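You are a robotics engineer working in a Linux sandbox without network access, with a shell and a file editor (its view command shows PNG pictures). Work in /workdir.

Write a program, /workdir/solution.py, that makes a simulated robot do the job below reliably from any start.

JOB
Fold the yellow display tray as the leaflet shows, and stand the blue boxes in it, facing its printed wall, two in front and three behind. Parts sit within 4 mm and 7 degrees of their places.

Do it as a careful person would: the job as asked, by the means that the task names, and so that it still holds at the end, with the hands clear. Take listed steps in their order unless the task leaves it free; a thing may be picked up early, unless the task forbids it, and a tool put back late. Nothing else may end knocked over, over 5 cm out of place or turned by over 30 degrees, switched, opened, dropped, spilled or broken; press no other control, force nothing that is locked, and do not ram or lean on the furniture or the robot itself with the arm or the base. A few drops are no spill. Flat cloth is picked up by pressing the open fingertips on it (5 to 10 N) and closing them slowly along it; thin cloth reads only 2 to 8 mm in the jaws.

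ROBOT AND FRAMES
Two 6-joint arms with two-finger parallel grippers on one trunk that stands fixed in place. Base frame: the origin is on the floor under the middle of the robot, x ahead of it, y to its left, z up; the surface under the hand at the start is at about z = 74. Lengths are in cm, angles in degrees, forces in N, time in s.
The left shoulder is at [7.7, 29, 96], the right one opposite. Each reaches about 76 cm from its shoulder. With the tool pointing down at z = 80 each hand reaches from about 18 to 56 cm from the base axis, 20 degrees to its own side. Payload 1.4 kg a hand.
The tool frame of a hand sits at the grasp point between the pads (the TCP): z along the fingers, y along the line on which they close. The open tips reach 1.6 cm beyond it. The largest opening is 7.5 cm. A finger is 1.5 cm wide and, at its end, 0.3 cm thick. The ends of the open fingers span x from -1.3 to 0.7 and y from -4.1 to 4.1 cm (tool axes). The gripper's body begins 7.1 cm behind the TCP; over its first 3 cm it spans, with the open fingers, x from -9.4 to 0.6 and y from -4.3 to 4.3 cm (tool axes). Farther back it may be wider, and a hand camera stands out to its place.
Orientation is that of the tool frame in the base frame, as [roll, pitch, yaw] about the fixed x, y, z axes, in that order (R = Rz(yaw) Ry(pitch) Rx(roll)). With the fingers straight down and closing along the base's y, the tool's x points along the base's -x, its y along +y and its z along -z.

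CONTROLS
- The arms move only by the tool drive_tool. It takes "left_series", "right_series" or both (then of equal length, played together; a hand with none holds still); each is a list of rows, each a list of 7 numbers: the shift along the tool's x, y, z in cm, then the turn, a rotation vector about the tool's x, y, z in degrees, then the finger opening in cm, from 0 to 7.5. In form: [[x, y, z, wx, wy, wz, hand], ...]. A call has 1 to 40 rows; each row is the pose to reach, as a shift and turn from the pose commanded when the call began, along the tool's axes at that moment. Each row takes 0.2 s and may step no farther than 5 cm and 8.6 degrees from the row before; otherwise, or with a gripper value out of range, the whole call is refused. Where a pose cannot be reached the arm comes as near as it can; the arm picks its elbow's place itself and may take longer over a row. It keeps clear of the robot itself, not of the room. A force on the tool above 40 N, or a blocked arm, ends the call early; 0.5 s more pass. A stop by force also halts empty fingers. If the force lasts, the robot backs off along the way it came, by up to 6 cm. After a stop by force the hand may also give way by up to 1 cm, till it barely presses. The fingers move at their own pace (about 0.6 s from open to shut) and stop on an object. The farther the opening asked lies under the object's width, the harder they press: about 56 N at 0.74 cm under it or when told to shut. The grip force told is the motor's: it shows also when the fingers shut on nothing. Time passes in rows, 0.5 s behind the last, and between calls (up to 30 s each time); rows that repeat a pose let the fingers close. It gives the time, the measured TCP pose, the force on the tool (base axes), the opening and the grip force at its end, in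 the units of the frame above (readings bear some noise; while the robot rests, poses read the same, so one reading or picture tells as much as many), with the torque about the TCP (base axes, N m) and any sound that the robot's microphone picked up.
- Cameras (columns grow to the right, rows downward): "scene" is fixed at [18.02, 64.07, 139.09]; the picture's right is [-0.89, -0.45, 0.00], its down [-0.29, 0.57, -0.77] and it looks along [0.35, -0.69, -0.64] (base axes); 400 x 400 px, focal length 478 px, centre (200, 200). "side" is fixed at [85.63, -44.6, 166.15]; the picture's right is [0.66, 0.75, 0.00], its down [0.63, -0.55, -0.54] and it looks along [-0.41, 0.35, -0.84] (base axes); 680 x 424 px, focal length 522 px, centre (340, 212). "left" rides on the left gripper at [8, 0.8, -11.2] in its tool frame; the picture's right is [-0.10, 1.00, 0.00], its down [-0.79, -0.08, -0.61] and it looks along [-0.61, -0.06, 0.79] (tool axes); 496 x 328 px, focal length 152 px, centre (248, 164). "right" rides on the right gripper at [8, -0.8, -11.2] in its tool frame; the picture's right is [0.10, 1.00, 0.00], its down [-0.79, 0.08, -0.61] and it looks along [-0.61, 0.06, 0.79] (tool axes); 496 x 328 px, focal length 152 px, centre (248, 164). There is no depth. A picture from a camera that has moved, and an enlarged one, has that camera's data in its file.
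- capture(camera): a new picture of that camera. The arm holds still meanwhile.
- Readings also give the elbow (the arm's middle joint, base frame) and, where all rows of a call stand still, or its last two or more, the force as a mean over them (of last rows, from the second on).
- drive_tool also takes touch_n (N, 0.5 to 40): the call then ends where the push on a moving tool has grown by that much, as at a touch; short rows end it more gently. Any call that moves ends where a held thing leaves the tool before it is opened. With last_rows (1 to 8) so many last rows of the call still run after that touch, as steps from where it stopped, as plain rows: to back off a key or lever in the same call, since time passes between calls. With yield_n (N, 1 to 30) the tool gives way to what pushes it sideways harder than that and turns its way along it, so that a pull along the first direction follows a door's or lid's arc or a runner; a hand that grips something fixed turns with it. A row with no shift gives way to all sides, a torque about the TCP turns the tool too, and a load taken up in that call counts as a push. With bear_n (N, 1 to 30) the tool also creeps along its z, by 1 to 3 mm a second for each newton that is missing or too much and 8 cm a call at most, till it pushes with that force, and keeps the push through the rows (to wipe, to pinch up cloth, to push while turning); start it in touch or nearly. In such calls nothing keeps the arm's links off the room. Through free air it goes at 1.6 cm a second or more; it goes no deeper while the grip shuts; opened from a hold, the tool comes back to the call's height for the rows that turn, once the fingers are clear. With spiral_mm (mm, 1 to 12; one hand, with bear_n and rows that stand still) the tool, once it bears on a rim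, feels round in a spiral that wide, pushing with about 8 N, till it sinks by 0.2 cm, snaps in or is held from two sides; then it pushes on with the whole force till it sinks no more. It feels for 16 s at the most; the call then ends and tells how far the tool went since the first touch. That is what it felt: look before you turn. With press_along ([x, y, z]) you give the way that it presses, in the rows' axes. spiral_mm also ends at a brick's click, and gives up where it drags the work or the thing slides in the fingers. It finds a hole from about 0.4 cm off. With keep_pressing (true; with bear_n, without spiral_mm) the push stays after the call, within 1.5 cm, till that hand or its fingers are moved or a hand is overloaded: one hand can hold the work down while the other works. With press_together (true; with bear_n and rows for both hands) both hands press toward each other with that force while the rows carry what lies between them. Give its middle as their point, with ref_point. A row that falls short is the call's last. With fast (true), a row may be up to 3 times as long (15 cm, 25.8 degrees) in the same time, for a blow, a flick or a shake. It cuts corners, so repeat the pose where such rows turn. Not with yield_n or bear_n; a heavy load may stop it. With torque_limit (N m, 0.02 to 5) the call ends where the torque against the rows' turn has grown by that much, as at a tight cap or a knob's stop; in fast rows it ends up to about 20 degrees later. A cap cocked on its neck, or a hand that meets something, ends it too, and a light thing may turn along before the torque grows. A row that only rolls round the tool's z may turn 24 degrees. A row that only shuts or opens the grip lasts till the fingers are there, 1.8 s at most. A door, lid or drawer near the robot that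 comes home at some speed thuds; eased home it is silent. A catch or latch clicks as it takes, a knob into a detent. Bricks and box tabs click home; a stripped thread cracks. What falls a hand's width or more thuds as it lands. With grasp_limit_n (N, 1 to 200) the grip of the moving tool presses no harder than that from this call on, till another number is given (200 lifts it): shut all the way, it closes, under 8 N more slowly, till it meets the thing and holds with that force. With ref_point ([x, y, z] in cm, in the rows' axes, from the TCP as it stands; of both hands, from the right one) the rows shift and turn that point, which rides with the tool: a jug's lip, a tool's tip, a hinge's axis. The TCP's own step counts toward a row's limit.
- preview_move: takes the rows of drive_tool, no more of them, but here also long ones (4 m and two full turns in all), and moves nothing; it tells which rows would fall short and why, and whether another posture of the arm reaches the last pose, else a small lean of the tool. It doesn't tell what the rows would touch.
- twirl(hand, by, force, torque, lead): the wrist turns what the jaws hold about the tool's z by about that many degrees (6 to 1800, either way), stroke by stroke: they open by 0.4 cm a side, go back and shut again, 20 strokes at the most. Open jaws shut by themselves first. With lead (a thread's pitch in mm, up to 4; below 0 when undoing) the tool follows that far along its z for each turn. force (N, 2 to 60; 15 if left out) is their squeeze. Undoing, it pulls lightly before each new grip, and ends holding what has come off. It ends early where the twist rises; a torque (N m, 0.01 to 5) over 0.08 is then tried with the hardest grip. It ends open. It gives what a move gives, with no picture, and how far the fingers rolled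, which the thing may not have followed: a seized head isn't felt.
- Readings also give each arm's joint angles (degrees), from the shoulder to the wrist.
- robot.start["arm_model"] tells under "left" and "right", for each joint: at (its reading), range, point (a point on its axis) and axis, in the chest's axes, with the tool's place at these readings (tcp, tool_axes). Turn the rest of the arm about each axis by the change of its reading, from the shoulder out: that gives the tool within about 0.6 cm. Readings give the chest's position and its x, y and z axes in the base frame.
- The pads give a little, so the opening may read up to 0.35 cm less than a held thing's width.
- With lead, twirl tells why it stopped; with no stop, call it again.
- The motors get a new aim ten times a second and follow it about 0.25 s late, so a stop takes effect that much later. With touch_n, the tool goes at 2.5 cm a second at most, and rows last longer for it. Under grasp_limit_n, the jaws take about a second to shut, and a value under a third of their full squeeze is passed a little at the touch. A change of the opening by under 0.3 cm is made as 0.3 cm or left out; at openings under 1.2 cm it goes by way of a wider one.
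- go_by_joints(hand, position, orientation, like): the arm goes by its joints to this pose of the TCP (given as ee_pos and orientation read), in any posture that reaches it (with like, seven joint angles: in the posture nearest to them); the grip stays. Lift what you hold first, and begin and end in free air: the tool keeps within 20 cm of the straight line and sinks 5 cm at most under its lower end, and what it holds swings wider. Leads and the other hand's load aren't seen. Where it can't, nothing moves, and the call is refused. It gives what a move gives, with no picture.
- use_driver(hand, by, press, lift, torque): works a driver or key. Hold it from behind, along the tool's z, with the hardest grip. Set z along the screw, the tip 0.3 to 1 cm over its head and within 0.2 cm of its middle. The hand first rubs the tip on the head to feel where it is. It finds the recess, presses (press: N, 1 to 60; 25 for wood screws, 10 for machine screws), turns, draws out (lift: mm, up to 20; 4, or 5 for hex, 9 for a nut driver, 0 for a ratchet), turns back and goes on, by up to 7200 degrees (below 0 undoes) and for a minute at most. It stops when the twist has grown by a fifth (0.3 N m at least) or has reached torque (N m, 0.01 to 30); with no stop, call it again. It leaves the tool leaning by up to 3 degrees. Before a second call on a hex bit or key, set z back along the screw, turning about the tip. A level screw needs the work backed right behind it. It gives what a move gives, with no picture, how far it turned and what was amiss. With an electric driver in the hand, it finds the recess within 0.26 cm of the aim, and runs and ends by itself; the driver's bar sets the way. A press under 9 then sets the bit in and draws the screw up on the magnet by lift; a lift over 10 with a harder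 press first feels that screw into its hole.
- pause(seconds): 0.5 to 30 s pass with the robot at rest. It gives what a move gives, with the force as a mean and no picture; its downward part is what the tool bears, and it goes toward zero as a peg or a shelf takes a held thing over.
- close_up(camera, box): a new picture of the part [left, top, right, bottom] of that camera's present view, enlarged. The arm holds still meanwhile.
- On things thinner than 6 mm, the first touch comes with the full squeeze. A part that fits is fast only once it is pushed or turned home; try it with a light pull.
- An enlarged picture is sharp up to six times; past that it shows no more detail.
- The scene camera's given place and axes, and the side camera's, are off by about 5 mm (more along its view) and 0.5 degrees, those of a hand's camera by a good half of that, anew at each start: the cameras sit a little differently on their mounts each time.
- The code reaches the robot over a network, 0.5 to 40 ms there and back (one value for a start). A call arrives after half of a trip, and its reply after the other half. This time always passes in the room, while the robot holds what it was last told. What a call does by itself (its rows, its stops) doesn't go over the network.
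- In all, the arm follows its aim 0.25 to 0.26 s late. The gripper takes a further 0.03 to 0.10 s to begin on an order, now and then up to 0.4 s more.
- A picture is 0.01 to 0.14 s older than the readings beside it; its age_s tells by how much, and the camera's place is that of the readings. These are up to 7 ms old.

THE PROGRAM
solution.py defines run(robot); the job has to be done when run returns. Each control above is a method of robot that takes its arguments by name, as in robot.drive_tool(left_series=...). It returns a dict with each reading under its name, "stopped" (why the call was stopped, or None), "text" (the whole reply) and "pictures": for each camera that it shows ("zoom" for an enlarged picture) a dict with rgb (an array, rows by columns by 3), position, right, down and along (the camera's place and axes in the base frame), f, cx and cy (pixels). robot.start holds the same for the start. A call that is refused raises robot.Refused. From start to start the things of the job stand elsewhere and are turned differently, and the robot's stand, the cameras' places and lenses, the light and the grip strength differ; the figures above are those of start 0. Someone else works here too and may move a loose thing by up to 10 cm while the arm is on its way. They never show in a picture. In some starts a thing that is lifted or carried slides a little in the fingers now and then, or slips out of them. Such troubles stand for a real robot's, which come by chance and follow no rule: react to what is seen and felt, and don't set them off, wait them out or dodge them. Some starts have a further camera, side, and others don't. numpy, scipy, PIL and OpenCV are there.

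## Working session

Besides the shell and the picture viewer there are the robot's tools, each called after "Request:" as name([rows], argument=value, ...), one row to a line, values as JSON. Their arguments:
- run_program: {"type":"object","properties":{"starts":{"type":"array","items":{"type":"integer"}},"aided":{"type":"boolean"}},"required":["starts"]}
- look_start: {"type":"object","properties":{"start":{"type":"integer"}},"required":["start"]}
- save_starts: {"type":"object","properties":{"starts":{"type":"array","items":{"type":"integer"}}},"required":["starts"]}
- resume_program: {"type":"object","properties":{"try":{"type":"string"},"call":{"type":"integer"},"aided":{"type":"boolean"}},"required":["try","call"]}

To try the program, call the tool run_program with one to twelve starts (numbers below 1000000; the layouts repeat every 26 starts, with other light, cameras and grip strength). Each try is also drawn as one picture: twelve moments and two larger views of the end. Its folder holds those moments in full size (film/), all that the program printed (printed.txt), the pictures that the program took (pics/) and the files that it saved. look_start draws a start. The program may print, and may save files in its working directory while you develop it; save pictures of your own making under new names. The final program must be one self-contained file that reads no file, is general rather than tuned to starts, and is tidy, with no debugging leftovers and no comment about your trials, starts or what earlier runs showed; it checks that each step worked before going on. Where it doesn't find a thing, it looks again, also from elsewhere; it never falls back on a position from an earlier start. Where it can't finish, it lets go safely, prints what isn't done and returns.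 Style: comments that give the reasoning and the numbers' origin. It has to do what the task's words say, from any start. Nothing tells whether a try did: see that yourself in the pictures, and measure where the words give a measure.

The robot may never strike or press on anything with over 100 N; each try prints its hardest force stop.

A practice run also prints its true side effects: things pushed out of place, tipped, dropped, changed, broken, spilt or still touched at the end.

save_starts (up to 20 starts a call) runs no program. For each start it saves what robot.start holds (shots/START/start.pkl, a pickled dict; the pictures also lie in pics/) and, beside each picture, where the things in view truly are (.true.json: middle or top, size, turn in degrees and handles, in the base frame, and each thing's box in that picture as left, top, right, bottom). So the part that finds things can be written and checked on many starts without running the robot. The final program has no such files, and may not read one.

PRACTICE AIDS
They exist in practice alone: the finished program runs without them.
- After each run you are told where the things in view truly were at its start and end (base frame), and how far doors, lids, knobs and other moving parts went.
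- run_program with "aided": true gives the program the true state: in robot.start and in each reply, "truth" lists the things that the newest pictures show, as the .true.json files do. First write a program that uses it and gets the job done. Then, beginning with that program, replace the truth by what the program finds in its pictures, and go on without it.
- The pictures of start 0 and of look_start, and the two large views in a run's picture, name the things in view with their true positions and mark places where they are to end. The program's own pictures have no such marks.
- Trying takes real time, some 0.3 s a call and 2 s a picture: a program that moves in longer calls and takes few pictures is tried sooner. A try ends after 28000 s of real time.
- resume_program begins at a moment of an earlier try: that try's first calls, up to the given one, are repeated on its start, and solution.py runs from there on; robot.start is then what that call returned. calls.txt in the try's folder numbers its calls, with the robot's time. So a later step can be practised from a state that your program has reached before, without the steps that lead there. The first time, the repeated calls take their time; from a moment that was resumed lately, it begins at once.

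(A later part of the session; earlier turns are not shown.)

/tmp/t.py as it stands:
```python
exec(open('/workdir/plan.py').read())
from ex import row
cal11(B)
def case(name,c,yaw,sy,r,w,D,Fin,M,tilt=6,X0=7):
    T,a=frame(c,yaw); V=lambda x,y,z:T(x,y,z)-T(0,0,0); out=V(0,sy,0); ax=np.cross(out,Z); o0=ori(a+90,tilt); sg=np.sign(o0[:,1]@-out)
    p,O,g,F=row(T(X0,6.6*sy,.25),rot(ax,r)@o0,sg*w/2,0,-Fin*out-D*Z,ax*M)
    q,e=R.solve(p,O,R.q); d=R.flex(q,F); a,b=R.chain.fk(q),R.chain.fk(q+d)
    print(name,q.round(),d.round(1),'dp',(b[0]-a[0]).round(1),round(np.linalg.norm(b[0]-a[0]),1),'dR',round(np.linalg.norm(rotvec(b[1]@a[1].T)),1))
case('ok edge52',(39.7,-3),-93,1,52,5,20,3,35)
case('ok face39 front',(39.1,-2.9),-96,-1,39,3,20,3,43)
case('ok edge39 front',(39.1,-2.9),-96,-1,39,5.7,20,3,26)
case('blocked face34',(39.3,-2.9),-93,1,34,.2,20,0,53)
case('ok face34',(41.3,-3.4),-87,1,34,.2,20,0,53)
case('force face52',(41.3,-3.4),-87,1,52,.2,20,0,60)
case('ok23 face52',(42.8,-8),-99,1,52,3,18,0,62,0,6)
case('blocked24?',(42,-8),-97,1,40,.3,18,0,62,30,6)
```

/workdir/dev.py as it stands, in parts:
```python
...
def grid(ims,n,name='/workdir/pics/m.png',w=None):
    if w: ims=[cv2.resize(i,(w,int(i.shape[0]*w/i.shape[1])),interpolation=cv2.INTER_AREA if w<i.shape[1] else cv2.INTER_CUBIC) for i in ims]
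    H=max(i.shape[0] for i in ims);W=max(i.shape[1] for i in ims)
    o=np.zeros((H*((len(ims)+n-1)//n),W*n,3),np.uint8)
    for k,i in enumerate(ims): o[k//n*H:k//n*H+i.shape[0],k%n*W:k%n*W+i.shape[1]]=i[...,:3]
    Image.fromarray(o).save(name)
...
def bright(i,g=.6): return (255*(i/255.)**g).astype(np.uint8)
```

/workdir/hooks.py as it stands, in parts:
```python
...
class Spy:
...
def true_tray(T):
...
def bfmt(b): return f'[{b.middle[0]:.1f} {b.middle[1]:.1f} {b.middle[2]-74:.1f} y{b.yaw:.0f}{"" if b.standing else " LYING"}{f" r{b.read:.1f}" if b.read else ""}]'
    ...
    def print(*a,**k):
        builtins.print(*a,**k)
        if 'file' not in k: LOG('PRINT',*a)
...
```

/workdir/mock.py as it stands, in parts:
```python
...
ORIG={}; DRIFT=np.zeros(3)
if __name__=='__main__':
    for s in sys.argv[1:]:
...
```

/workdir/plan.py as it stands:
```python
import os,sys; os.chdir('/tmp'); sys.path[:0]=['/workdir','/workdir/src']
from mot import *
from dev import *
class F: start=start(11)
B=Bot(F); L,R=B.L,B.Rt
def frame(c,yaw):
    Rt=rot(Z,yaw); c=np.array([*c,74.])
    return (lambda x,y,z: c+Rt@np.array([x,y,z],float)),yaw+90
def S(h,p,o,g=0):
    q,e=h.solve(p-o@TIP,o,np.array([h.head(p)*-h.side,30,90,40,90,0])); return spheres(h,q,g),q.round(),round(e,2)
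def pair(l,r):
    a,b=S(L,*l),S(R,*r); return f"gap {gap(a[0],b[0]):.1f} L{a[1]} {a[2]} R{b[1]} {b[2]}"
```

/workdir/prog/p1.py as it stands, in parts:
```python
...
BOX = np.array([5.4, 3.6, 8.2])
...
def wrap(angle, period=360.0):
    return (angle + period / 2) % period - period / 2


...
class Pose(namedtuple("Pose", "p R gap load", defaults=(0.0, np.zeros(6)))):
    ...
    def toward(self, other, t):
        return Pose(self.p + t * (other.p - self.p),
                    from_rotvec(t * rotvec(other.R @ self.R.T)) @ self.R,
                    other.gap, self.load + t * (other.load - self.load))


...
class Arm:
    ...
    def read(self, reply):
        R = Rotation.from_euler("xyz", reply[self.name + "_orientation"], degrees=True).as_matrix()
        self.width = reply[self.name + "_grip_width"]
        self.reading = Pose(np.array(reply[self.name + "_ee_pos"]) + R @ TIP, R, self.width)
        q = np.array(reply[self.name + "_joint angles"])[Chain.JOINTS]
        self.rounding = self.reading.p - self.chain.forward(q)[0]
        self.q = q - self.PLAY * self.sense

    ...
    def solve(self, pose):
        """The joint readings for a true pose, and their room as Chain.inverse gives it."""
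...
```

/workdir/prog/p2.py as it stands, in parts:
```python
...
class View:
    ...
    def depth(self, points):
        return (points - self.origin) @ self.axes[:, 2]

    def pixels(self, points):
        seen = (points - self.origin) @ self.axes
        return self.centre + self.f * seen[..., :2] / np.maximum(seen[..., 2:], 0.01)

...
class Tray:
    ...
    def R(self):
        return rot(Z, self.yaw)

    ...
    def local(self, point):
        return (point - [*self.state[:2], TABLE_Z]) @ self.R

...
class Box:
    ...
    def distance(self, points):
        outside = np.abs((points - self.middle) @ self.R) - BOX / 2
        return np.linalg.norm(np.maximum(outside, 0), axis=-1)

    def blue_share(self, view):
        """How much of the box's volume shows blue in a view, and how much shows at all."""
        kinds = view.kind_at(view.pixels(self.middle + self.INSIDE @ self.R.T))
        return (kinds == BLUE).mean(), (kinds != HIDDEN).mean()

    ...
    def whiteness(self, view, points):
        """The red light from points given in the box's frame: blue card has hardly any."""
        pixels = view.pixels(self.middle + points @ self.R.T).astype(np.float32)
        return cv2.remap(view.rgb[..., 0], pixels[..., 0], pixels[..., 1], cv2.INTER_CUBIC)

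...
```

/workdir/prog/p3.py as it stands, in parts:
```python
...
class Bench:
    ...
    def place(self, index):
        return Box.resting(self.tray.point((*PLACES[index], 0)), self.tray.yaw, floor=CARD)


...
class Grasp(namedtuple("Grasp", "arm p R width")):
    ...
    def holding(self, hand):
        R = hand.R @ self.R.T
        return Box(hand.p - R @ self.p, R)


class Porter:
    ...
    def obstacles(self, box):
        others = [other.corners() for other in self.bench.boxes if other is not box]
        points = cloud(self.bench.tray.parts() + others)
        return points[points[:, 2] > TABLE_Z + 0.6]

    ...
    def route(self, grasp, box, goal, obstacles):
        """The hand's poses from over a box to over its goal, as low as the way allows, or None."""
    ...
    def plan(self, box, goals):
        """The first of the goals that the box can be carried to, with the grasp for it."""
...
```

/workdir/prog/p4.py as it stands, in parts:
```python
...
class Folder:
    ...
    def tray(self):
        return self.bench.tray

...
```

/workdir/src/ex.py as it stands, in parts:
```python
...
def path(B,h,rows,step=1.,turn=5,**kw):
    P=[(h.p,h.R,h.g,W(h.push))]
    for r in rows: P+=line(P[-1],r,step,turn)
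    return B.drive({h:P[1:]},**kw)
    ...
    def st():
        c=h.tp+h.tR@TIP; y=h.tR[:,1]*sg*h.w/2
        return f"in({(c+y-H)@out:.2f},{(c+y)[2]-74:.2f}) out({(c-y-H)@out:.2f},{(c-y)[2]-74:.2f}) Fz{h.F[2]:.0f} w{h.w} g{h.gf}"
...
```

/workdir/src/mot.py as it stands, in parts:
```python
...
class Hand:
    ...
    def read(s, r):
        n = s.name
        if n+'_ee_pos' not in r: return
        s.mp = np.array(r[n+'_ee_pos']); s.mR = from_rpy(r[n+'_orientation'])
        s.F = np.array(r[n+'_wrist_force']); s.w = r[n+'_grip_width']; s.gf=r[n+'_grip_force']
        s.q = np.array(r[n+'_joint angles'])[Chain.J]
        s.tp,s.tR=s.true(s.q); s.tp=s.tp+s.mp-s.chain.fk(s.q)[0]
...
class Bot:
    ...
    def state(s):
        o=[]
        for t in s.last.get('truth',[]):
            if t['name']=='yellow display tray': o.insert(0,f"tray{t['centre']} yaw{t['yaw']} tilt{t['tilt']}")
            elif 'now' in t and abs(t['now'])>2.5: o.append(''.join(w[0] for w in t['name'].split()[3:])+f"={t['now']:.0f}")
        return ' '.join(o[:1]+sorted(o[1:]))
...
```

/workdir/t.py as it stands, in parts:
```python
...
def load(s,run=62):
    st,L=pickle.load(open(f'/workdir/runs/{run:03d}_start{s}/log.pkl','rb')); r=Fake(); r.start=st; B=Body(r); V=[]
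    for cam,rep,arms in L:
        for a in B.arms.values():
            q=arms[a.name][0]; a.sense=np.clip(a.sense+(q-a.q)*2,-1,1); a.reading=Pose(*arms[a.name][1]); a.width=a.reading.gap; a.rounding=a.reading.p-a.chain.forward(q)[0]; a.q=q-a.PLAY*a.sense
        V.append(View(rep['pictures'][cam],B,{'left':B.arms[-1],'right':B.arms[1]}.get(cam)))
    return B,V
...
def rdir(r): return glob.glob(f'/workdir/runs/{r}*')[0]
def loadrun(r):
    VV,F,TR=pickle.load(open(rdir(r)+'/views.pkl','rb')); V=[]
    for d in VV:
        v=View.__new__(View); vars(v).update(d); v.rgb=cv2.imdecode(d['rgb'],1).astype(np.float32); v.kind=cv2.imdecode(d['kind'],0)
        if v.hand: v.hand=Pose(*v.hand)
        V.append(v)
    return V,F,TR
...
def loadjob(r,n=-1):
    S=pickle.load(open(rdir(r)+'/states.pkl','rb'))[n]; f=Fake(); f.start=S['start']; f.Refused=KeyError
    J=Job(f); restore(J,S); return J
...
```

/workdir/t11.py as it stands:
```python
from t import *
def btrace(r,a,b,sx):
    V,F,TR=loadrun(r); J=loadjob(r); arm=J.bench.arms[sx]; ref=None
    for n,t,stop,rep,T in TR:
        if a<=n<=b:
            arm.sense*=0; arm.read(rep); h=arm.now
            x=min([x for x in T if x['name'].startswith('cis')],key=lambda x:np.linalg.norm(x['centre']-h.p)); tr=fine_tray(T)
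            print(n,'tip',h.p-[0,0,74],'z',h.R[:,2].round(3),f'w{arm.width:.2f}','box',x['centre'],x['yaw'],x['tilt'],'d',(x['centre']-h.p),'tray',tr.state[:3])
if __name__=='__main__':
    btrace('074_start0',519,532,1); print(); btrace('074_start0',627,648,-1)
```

View /workdir/pics/m.png

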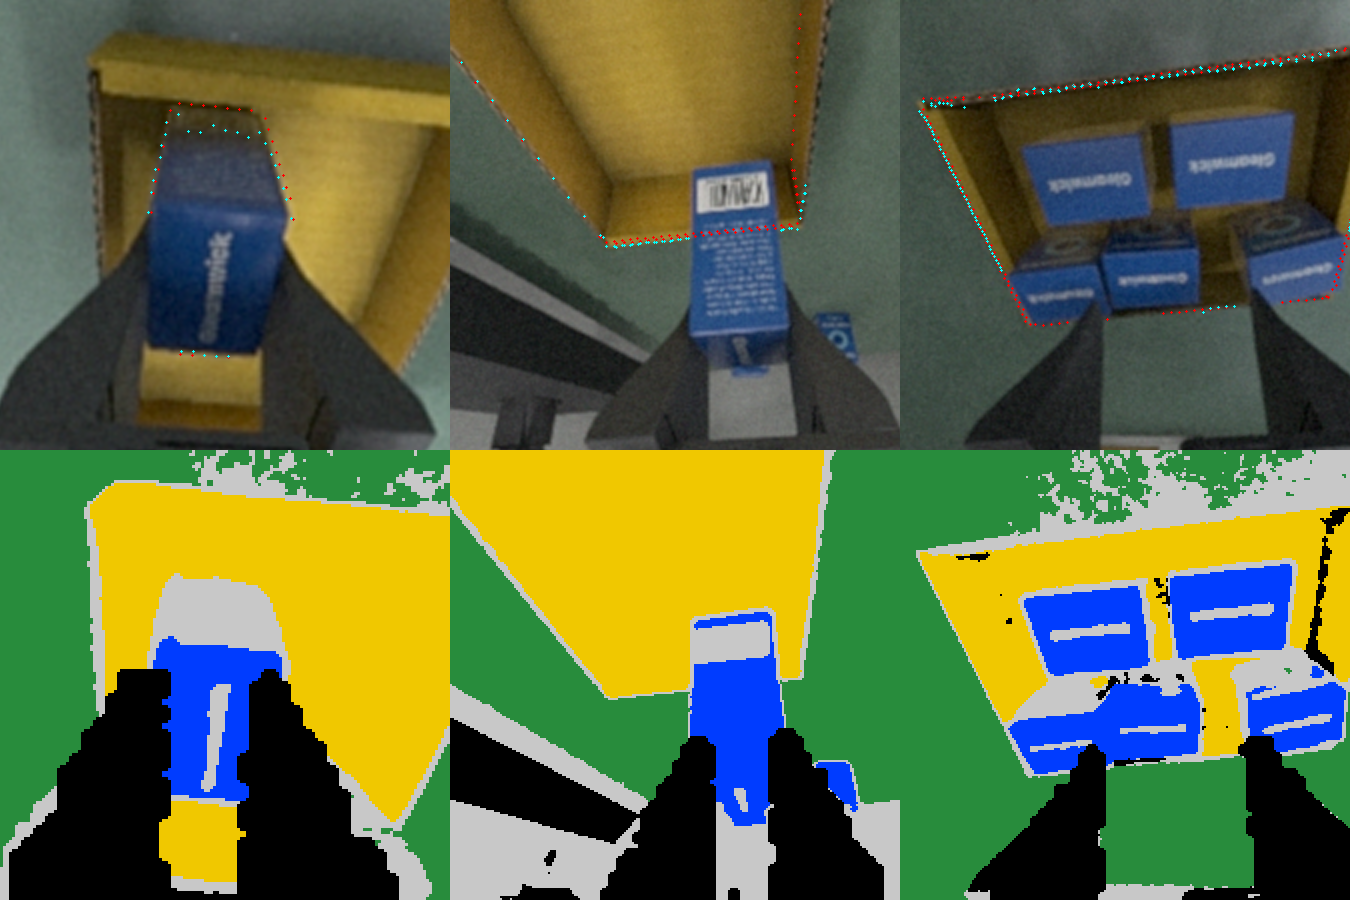

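```bash
cd /workdir; export OMP_NUM_THREADS=1 OPENBLAS_NUM_THREADS=1; cat > /tmp/a.py <<'E'
import sys; sys.path.insert(0,'/workdir')
from t import *
J=loadjob('075_start12',542); b=J.bench; P=J.porter
print([bfmt(x) for x in b.boxes], b.tray.state[:3])
box=min(b.boxes,key=lambda x:np.linalg.norm(x.middle[:2]-[33.7,38.4]))
g,goal=P.plan(box,[b.place(2)]); ob=P.obstacles(box); way=P.route(g,box,goal,ob)
for a,c in zip(way,way[1:]):
    for t in (0,.5):
        p=a.toward(c,t); h=g.holding(p); print(t,b.tray.local(h.middle)-[0,0,4.1],round(wrap(h.yaw-b.tray.yaw)),h.distance(ob).min().round(2),g.arm.solve(p)[0])
E
python3 /tmp/a.py
```

```text
['[37.9 -8.8 4.3 y-98 r12.1]', '[36.4 -44.3 4.1 y155 r4.5]', '[54.0 35.8 4.1 y27 r4.0]', '[38.8 -2.1 4.3 y-98 r7.9]', '[33.7 38.4 4.1 y47 r2.8]'] [ 35.81  -1.64 -96.97]
0 [-39.49  -6.95   1.5 ] 144 14.27 [-18.12  22.48 114.29  41.9   91.25  26.1 ]
0.5 [-38.13  -6.53   1.51] 138 13.71 [-14.94  22.43 114.34  41.9   91.21  23.29]
0 [-36.76  -6.12   1.52] 132 13.39 [-11.72  22.49 114.23  41.95  91.17  20.52]
0.5 [-35.39  -5.7    1.53] 126 13.34 [ -8.49  22.65 113.96  42.06  91.12  17.76]
0 [-34.02  -5.28   1.54] 120 13.55 [ -5.25  22.92 113.52  42.22  91.08  15.01]
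0.5 [-32.65  -4.87   1.55] 114 13.89 [ -2.03  23.29 112.92  42.43  91.04  12.24]
0 [-31.28  -4.45   1.56] 108 13.89 [  1.16  23.77 112.16  42.7   91.     9.44]
0.5 [-29.91  -4.03   1.57] 102 14.01 [  4.31  24.35 111.24  43.02  90.96   6.6 ]
0 [-28.55  -3.62   1.58] 96 14.36 [  7.41  25.03 110.17  43.4   90.92   3.71]
0.5 [-27.18  -3.2    1.59] 90 13.87 [ 10.44  25.8  108.94  43.83  90.89   0.75]
0 [-25.81  -2.78   1.6 ] 84 12.24 [ 13.4   26.66 107.56  44.33  90.85  -2.28]
0.5 [-24.44  -2.37   1.61] 78 10.63 [ 16.27  27.59 106.04  44.88  90.82  -5.4 ]
0 [-23.07  -1.95   1.62] 72 9.04 [ 19.05  28.61 104.38  45.49  90.79  -8.61]
0.5 [-21.7   -1.53   1.64] 66 7.47 [ 21.73  29.69 102.6   46.16  90.77 -11.92]
0 [-20.33  -1.12   1.65] 60 5.93 [ 24.31  30.84 100.68  46.89  90.74 -15.32]
0.5 [-18.97  -0.7    4.41] 54 4.43 [ 26.75  29.59  95.7   53.09  90.72 -18.87]
0 [-17.6   -0.28   7.17] 48 3.41 [ 29.08  29.05  89.86  59.42  90.7  -22.53]
0.5 [-16.23   0.13   7.18] 42 2.28 [ 31.35  30.5   87.55  60.24  90.68 -26.26]
0 [-14.86   0.55   7.19] 36 1.61 [ 33.5   32.01  85.12  61.13  90.66 -30.09]
0.5 [-13.49   0.97   7.2 ] 30 1.58 [ 35.54  33.58  82.56  62.08  90.64 -34.04]
0 [-12.12   1.38   7.21] 24 1.59 [ 37.48  35.2   79.87  63.1   90.63 -38.09]
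0.5 [-10.76   1.8    7.22] 18 1.6 [ 39.31  36.88  77.05  64.2   90.62 -42.25]
0 [-9.39  2.22  7.23] 12 1.61 [ 41.04  38.62  74.09  65.38  90.61 -46.51]
0.5 [-8.02  2.63  7.24] 6 1.62 [ 42.66  40.44  70.98  66.65  90.6  -50.88]
```

```bash
cd /workdir; export OMP_NUM_THREADS=1 OPENBLAS_NUM_THREADS=1; cat > t13.py <<'E'
from t import *
def slips(r):
    VV,F,TR=pickle.load(open(rdir(r)+'/views.pkl','rb')); J=loadjob(r); out=[]; holds=0
    for sx,arm in J.bench.arms.items():
        ref=None
        for n,t,stop,rep,T in TR:
            B=[x for x in T or [] if x['name'].startswith('cis')]
            if arm.name+'_ee_pos' not in rep or not B: continue
            arm.sense*=0; arm.read(rep); h=arm.now
            x=min(B,key=lambda x:np.linalg.norm(x['centre']-h.p)); d=x['centre']-h.p
            held=rep[arm.name+'_grip_force']>4 and arm.width>3 and np.linalg.norm(d)<6
            if stop and ref is not None: out.append(f'{n} STOP {stop[:70]} w{arm.width}')
            if not held: ref=None; continue
            holds+=ref is None
            if ref is not None and (abs(d[2]-ref[0])>0.45 or abs(x.get('tilt',0)-ref[1])>12): out.append(f"{n} {arm.name[0]} dz {d[2]-ref[0]:.1f} tilt {ref[1]}->{x.get('tilt')} bottom {x['centre'][2]-78.1:.1f}")
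            ref=(d[2],x.get('tilt',0))
    print(r,holds,'holds:','; '.join(out))
if __name__=='__main__':
    for pat in sys.argv[1:]:
        for d in sorted(glob.glob(f'runs/{pat}*/views.pkl')):
            try: slips(d.split('/')[1])
            except Exception as e: print(d,repr(e)[:60])
E
python3 t13.py 06 07 | cut -c1-420
```

```text
063_start0 1 holds: 
064_start0 1 holds: 
064_start1 6 holds: 
066_start0 3 holds: 
066_start1 4 holds: 
067_start0 4 holds: 
067_start1 4 holds: 
067_start2 28 holds: 
068_start2 0 holds: 
069_start2 0 holds: 
070_start0 0 holds: 
071_start0 0 holds: 
072_start0 0 holds: 
073_start0 0 holds: 
074_start0 10 holds: 
075_start10 17 holds: 
075_start12 18 holds: 480 r dz -0.5 tilt 9->4 bottom 1.3; 847 STOP stopped in row 9 (right hand): the held thing left the tool; the comma w0.0; 551 l dz -1.0 tilt 0->41 bottom 6.0
075_start3 20 holds: 
075_start6 9 holds: 
```

```bash
cd /workdir; export OMP_NUM_THREADS=1 OPENBLAS_NUM_THREADS=1; cat > /tmp/a.py <<'E'
import sys; sys.path.insert(0,'/workdir')
from t11 import *
btrace('075_start12',842,853,1)
E
python3 /tmp/a.py; python3 lg.py 075_start12 b | cut -c1-170 | awk '$1>=835 && $1<=900'; sed -n 844,850p runs/075_start12/calls.txt
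```

```text
842 tip [ 37.84 -11.03  12.56] z [ 0.  0. -1.] w3.59 box [37.3, -12.4, 85.6] -96.0 0 d [-0.54 -1.37 -0.96] tray [ 35.29  -4.68 -97.46]
843 tip [ 38.11 -10.13   7.19] z [ 0.01  0.   -1.  ] w3.59 box [37.7, -11.7, 80.3] -97.0 1 d [-0.41 -1.57 -0.89] tray [ 35.29  -4.68 -97.46]
845 tip [ 37.85 -10.17   6.88] z [ 0.    0.03 -1.  ] w3.59 box [37.3, -11.6, 79.9] -96.0 2 d [-0.55 -1.43 -0.98] tray [ 35.29  -4.68 -97.46]
846 tip [38.08 -9.88  5.17] z [ 0.02  0.06 -1.  ] w3.59 box [37.5, -11.4, 78.4] -97.0 1 d [-0.58 -1.52 -0.77] tray [ 35.29  -4.68 -97.46]
847 tip [ 37.84 -10.95  12.75] z [ 0.01 -0.   -1.  ] w0.00 box [38.1, -10.9, 78.4] -92.0 0 d [ 0.26  0.05 -8.35] tray [ 35.29  -4.68 -97.46]
848 tip [ 37.97 -11.45  12.78] z [ 0.01 -0.01 -1.  ] w0.00 box [38.1, -10.9, 78.4] -92.0 0 d [ 0.13  0.55 -8.38] tray [ 35.29  -4.68 -97.46]
849 tip [ 29.7  -38.17  18.05] z [-0.01 -0.01 -1.  ] w0.00 box [34.8, -45.1, 78.1] 154.0 0 d [  5.1   -6.93 -13.95] tray [ 35.29  -4.67 -97.47]
850 tip [ 35.94 -27.85  17.93] z [-0.01  0.   -1.  ] w0.00 box [38.1, -10.9, 78.4] -92.0 0 d [  2.16  16.95 -13.53] tray [ 35.29  -4.68 -97.46]
852 tip [ 49.02 -29.14  17.26] z [ 0.27 -0.   -0.96] w0.00 box [38.1, -10.9, 78.4] -92.0 0 d [-10.92  18.24 -12.86] tray [ 35.3   -4.67 -97.48]
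836 v174 m [0. 3.03] -2.1 r5.6 true [0.08 2.94] -1.6
836 v174 m [7.45 2.91] 0.2 r6.5 true [7.64 3.02] 0.4
836 carry [37.6 -11.3 4.3 y-95 r6.5]
838 v175 m [7.41 3.09] 0.5 r7.3 true [7.64 3.01] 0.4
844 v176 held right w3.6 t0 [0.07 0. -2.35] [0. 2.24 -0. ] err [-0.26 0.05 2.31] true tilt 1
848 PRINT something is in the hand's way; looking again
888 v194 FAIL (35.4 -3.6 -95.7) | d [0.1 1.1 1.3]
888 true (35.3 -4.7 -97.0) W 90 90 E 90 - 90 90 R 90 89 - L 90 89 91
898 boxes [36.4 -44.3 4.1 y155 r4.5] [54.0 35.8 4.1 y27 r4.0] [35.2 39.8 2.7 y-1 LYING] [38.5 -3.8 4.1 y-96 r2.6] [38.6 -9.8 4.1 y-90 r2.2]
900 v199 m [0.04 3.05] -2.1 r3.3 true [0.05 2.93] -1.5
900 v199 m [5.84 3.69] 6.0 r3.0 true [5.81 3.59] 5.5
900 File "solution.py", line 1904, in g r=f(*a,**k) File "solution.py", line 1816, in fill_next if not porter.carry(box, goals): File "solution.py", line 1903, in g if be
900 END cpu 59
844 1443.2 s capture
845 1443.9 s drive_tool
846 1445.2 s drive_tool
847 1448.6 s drive_tool
848 1450.8 s drive_tool
849 1455.3 s drive_tool
850 1457.0 s drive_tool
```

```bash
cd /workdir; export OMP_NUM_THREADS=1 OPENBLAS_NUM_THREADS=1; cat > t14.py <<'E'
from t import *
def jumps(r):
    VV,F,TR=pickle.load(open(rdir(r)+'/views.pkl','rb')); out=[]; last=None; known=[]
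    for n,t,stop,rep,T in TR:
        if not T: continue
        H=np.array([rep[s+'_ee_pos'] for s in('left','right') if s+'_ee_pos' in rep]); st=true_tray(T)
        if not np.isnan(st[0]):
            if last is not None and np.linalg.norm(st[:2]-last[0][:2])>1.5 and min(H[:,2].min(),last[1])>84: out.append(f'{n} tray {last[0][:3]}->{st[:3]} hands {H.round()}'.replace('\n',''))
            last=(st,H[:,2].min())
        for x in T:
            if x['name'].startswith('cis'):
                c=np.array(x['centre']); d=[np.linalg.norm(c-k) for k in known]
                if not d or min(d)>1.5:
                    if len(known)>=5 and np.linalg.norm(H-c,axis=1).min()>7: out.append(f'{n} box at {c} nearest old {min(d):.1f} hand {np.linalg.norm(H-c,axis=1).min():.0f}')
                    known.append(c)
    if out: print(r,'; '.join(out))
for pat in sys.argv[1:]:
    for d in sorted(glob.glob(f'runs/{pat}*/views.pkl')): jumps(d.split('/')[1])
E
python3 t14.py 06 07 | cut -c1-400
cat > /tmp/a.py <<'E'
import sys; sys.path.insert(0,'/workdir')
from t import *
ims=[]
for r in ('075_start12','069_start2','067_start2'):
    V,F,TR=loadrun(r); C=[]
    for i,v in enumerate(V):
        for x in v.truth or []:
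            if x['name'].startswith('cis') and x.get('tilt',0)>60:
                c=np.array(x['centre']); p=v.pixels(c)
                if v.depth(c)>3 and 45<p[0]<450 and 45<p[1]<200: C.append((np.linalg.norm(c-v.origin),i,p,x))
    C.sort(key=lambda c:c[0])
    for d,i,p,x in C[:3]:
        print(r,i,round(d),x['centre'],x['yaw']); u,w=p.astype(int); ims.append(cv2.resize(bright(V[i].rgb,.8)[w-45:w+45,u-45:u+45],None,fx=4,fy=4,interpolation=cv2.INTER_CUBIC))
grid(ims[:8],4)
E
python3 /tmp/a.py
```

```text
067_start2 537 box at [ 40.3 -11.   78.4] nearest old 1.5 hand 8
069_start2 315 box at [30.3 24.2 76.8] nearest old 5.5 hand 11
075_start12 551 box at [38.3 -4.9 78.4] nearest old 2.1 hand 13
075_start12 180 30 [36.6, 38.7, 76.7] 135.0
075_start12 145 30 [36.6, 38.7, 76.7] 135.0
075_start12 101 30 [36.6, 38.7, 76.7] 135.0
```

View /workdir/pics/m.png

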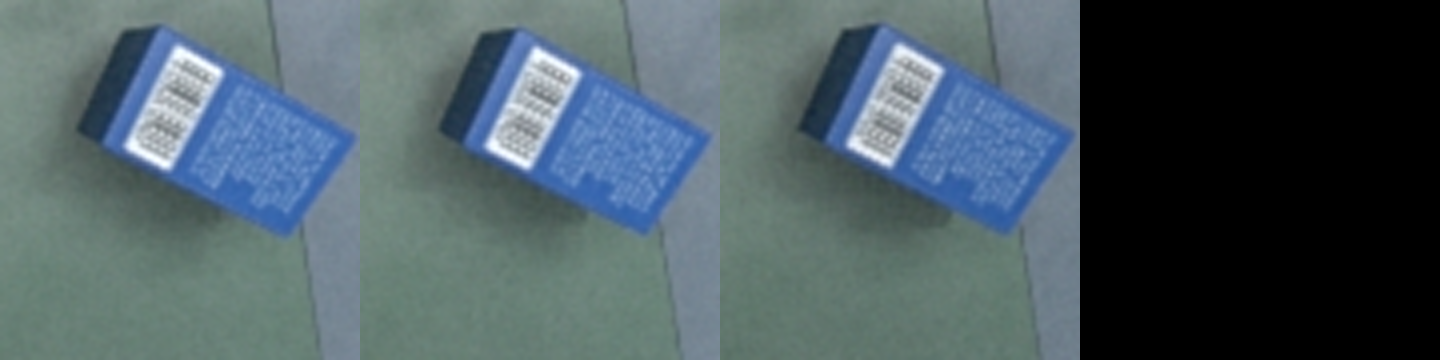

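```bash
cd /workdir; export OMP_NUM_THREADS=1 OPENBLAS_NUM_THREADS=1; cat > /tmp/a.py <<'E'
import sys; sys.path.insert(0,'/workdir')
from t import *
ims=[]
for r in ('075_start12','075_start3','075_start6','075_start10'):
    V,F,TR=loadrun(r); S=pickle.load(open(rdir(r)+'/states.pkl','rb')); n=min(k for k in S if isinstance(k,int) and k>0); J=loadjob(r,n)
    for ax in (1,0):
        C=[]
        for v in V[:18]:
            for b in J.bench.boxes:
                s=(v.origin-b.middle)@b.R; 
                if b.blue_share(v)[1]>.99: C.append((abs(s[ax])/np.linalg.norm(s)**2,v,b,np.sign(s[ax])))
        _,v,b,sg=max(C,key=lambda c:c[0])
        u,z=np.meshgrid(np.linspace(-1,1,int(30*BOX[1-ax]))*BOX[1-ax]/2,np.linspace(4.1,-4.1,246)); P=np.zeros(u.shape+(3,)); P[...,1-ax]=u; P[...,ax]=sg*BOX[ax]/2; P[...,2]=z
        px=v.pixels(b.middle+P@b.R.T).astype(np.float32); im=cv2.remap(bright(v.rgb,.8),px[...,0],px[...,1],cv2.INTER_CUBIC); ims.append(np.pad(im,((0,0),(0,170-im.shape[1]),(0,0))))
        w=b.whiteness(v,P); print(r,ax,w[3:-3,15:-15].reshape(16,-1).mean(1).round().astype(int))
grid(ims,8)
E
python3 /tmp/a.py
```

```text
075_start12 1 [17 40 41 18 26 29 25 25 28 26 16 40 31 19 22 16]
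075_start12 0 [36 45 47 50 49 48 49 51 49 43 53 98 86 81 72 31]
075_start3 1 [20 50 64 22 33 39 32 32 38 38 24 47 44 24 27 23]
075_start3 0 [ 35  53  55  56  53  51  51  56  53  43  57 125 105 103  91  33]
075_start6 1 [29 62 69 27 39 44 36 36 43 40 27 55 46 29 30 28]
075_start6 0 [38 45 47 46 46 43 37 31 28 23 38 56 52 50 32 26]
075_start10 1 [24 61 64 20 38 41 33 33 41 35 18 63 33 25 27 18]
075_start10 0 [27 31 30 27 21 18 17 18 18 14 23 42 40 36 26 16]
```

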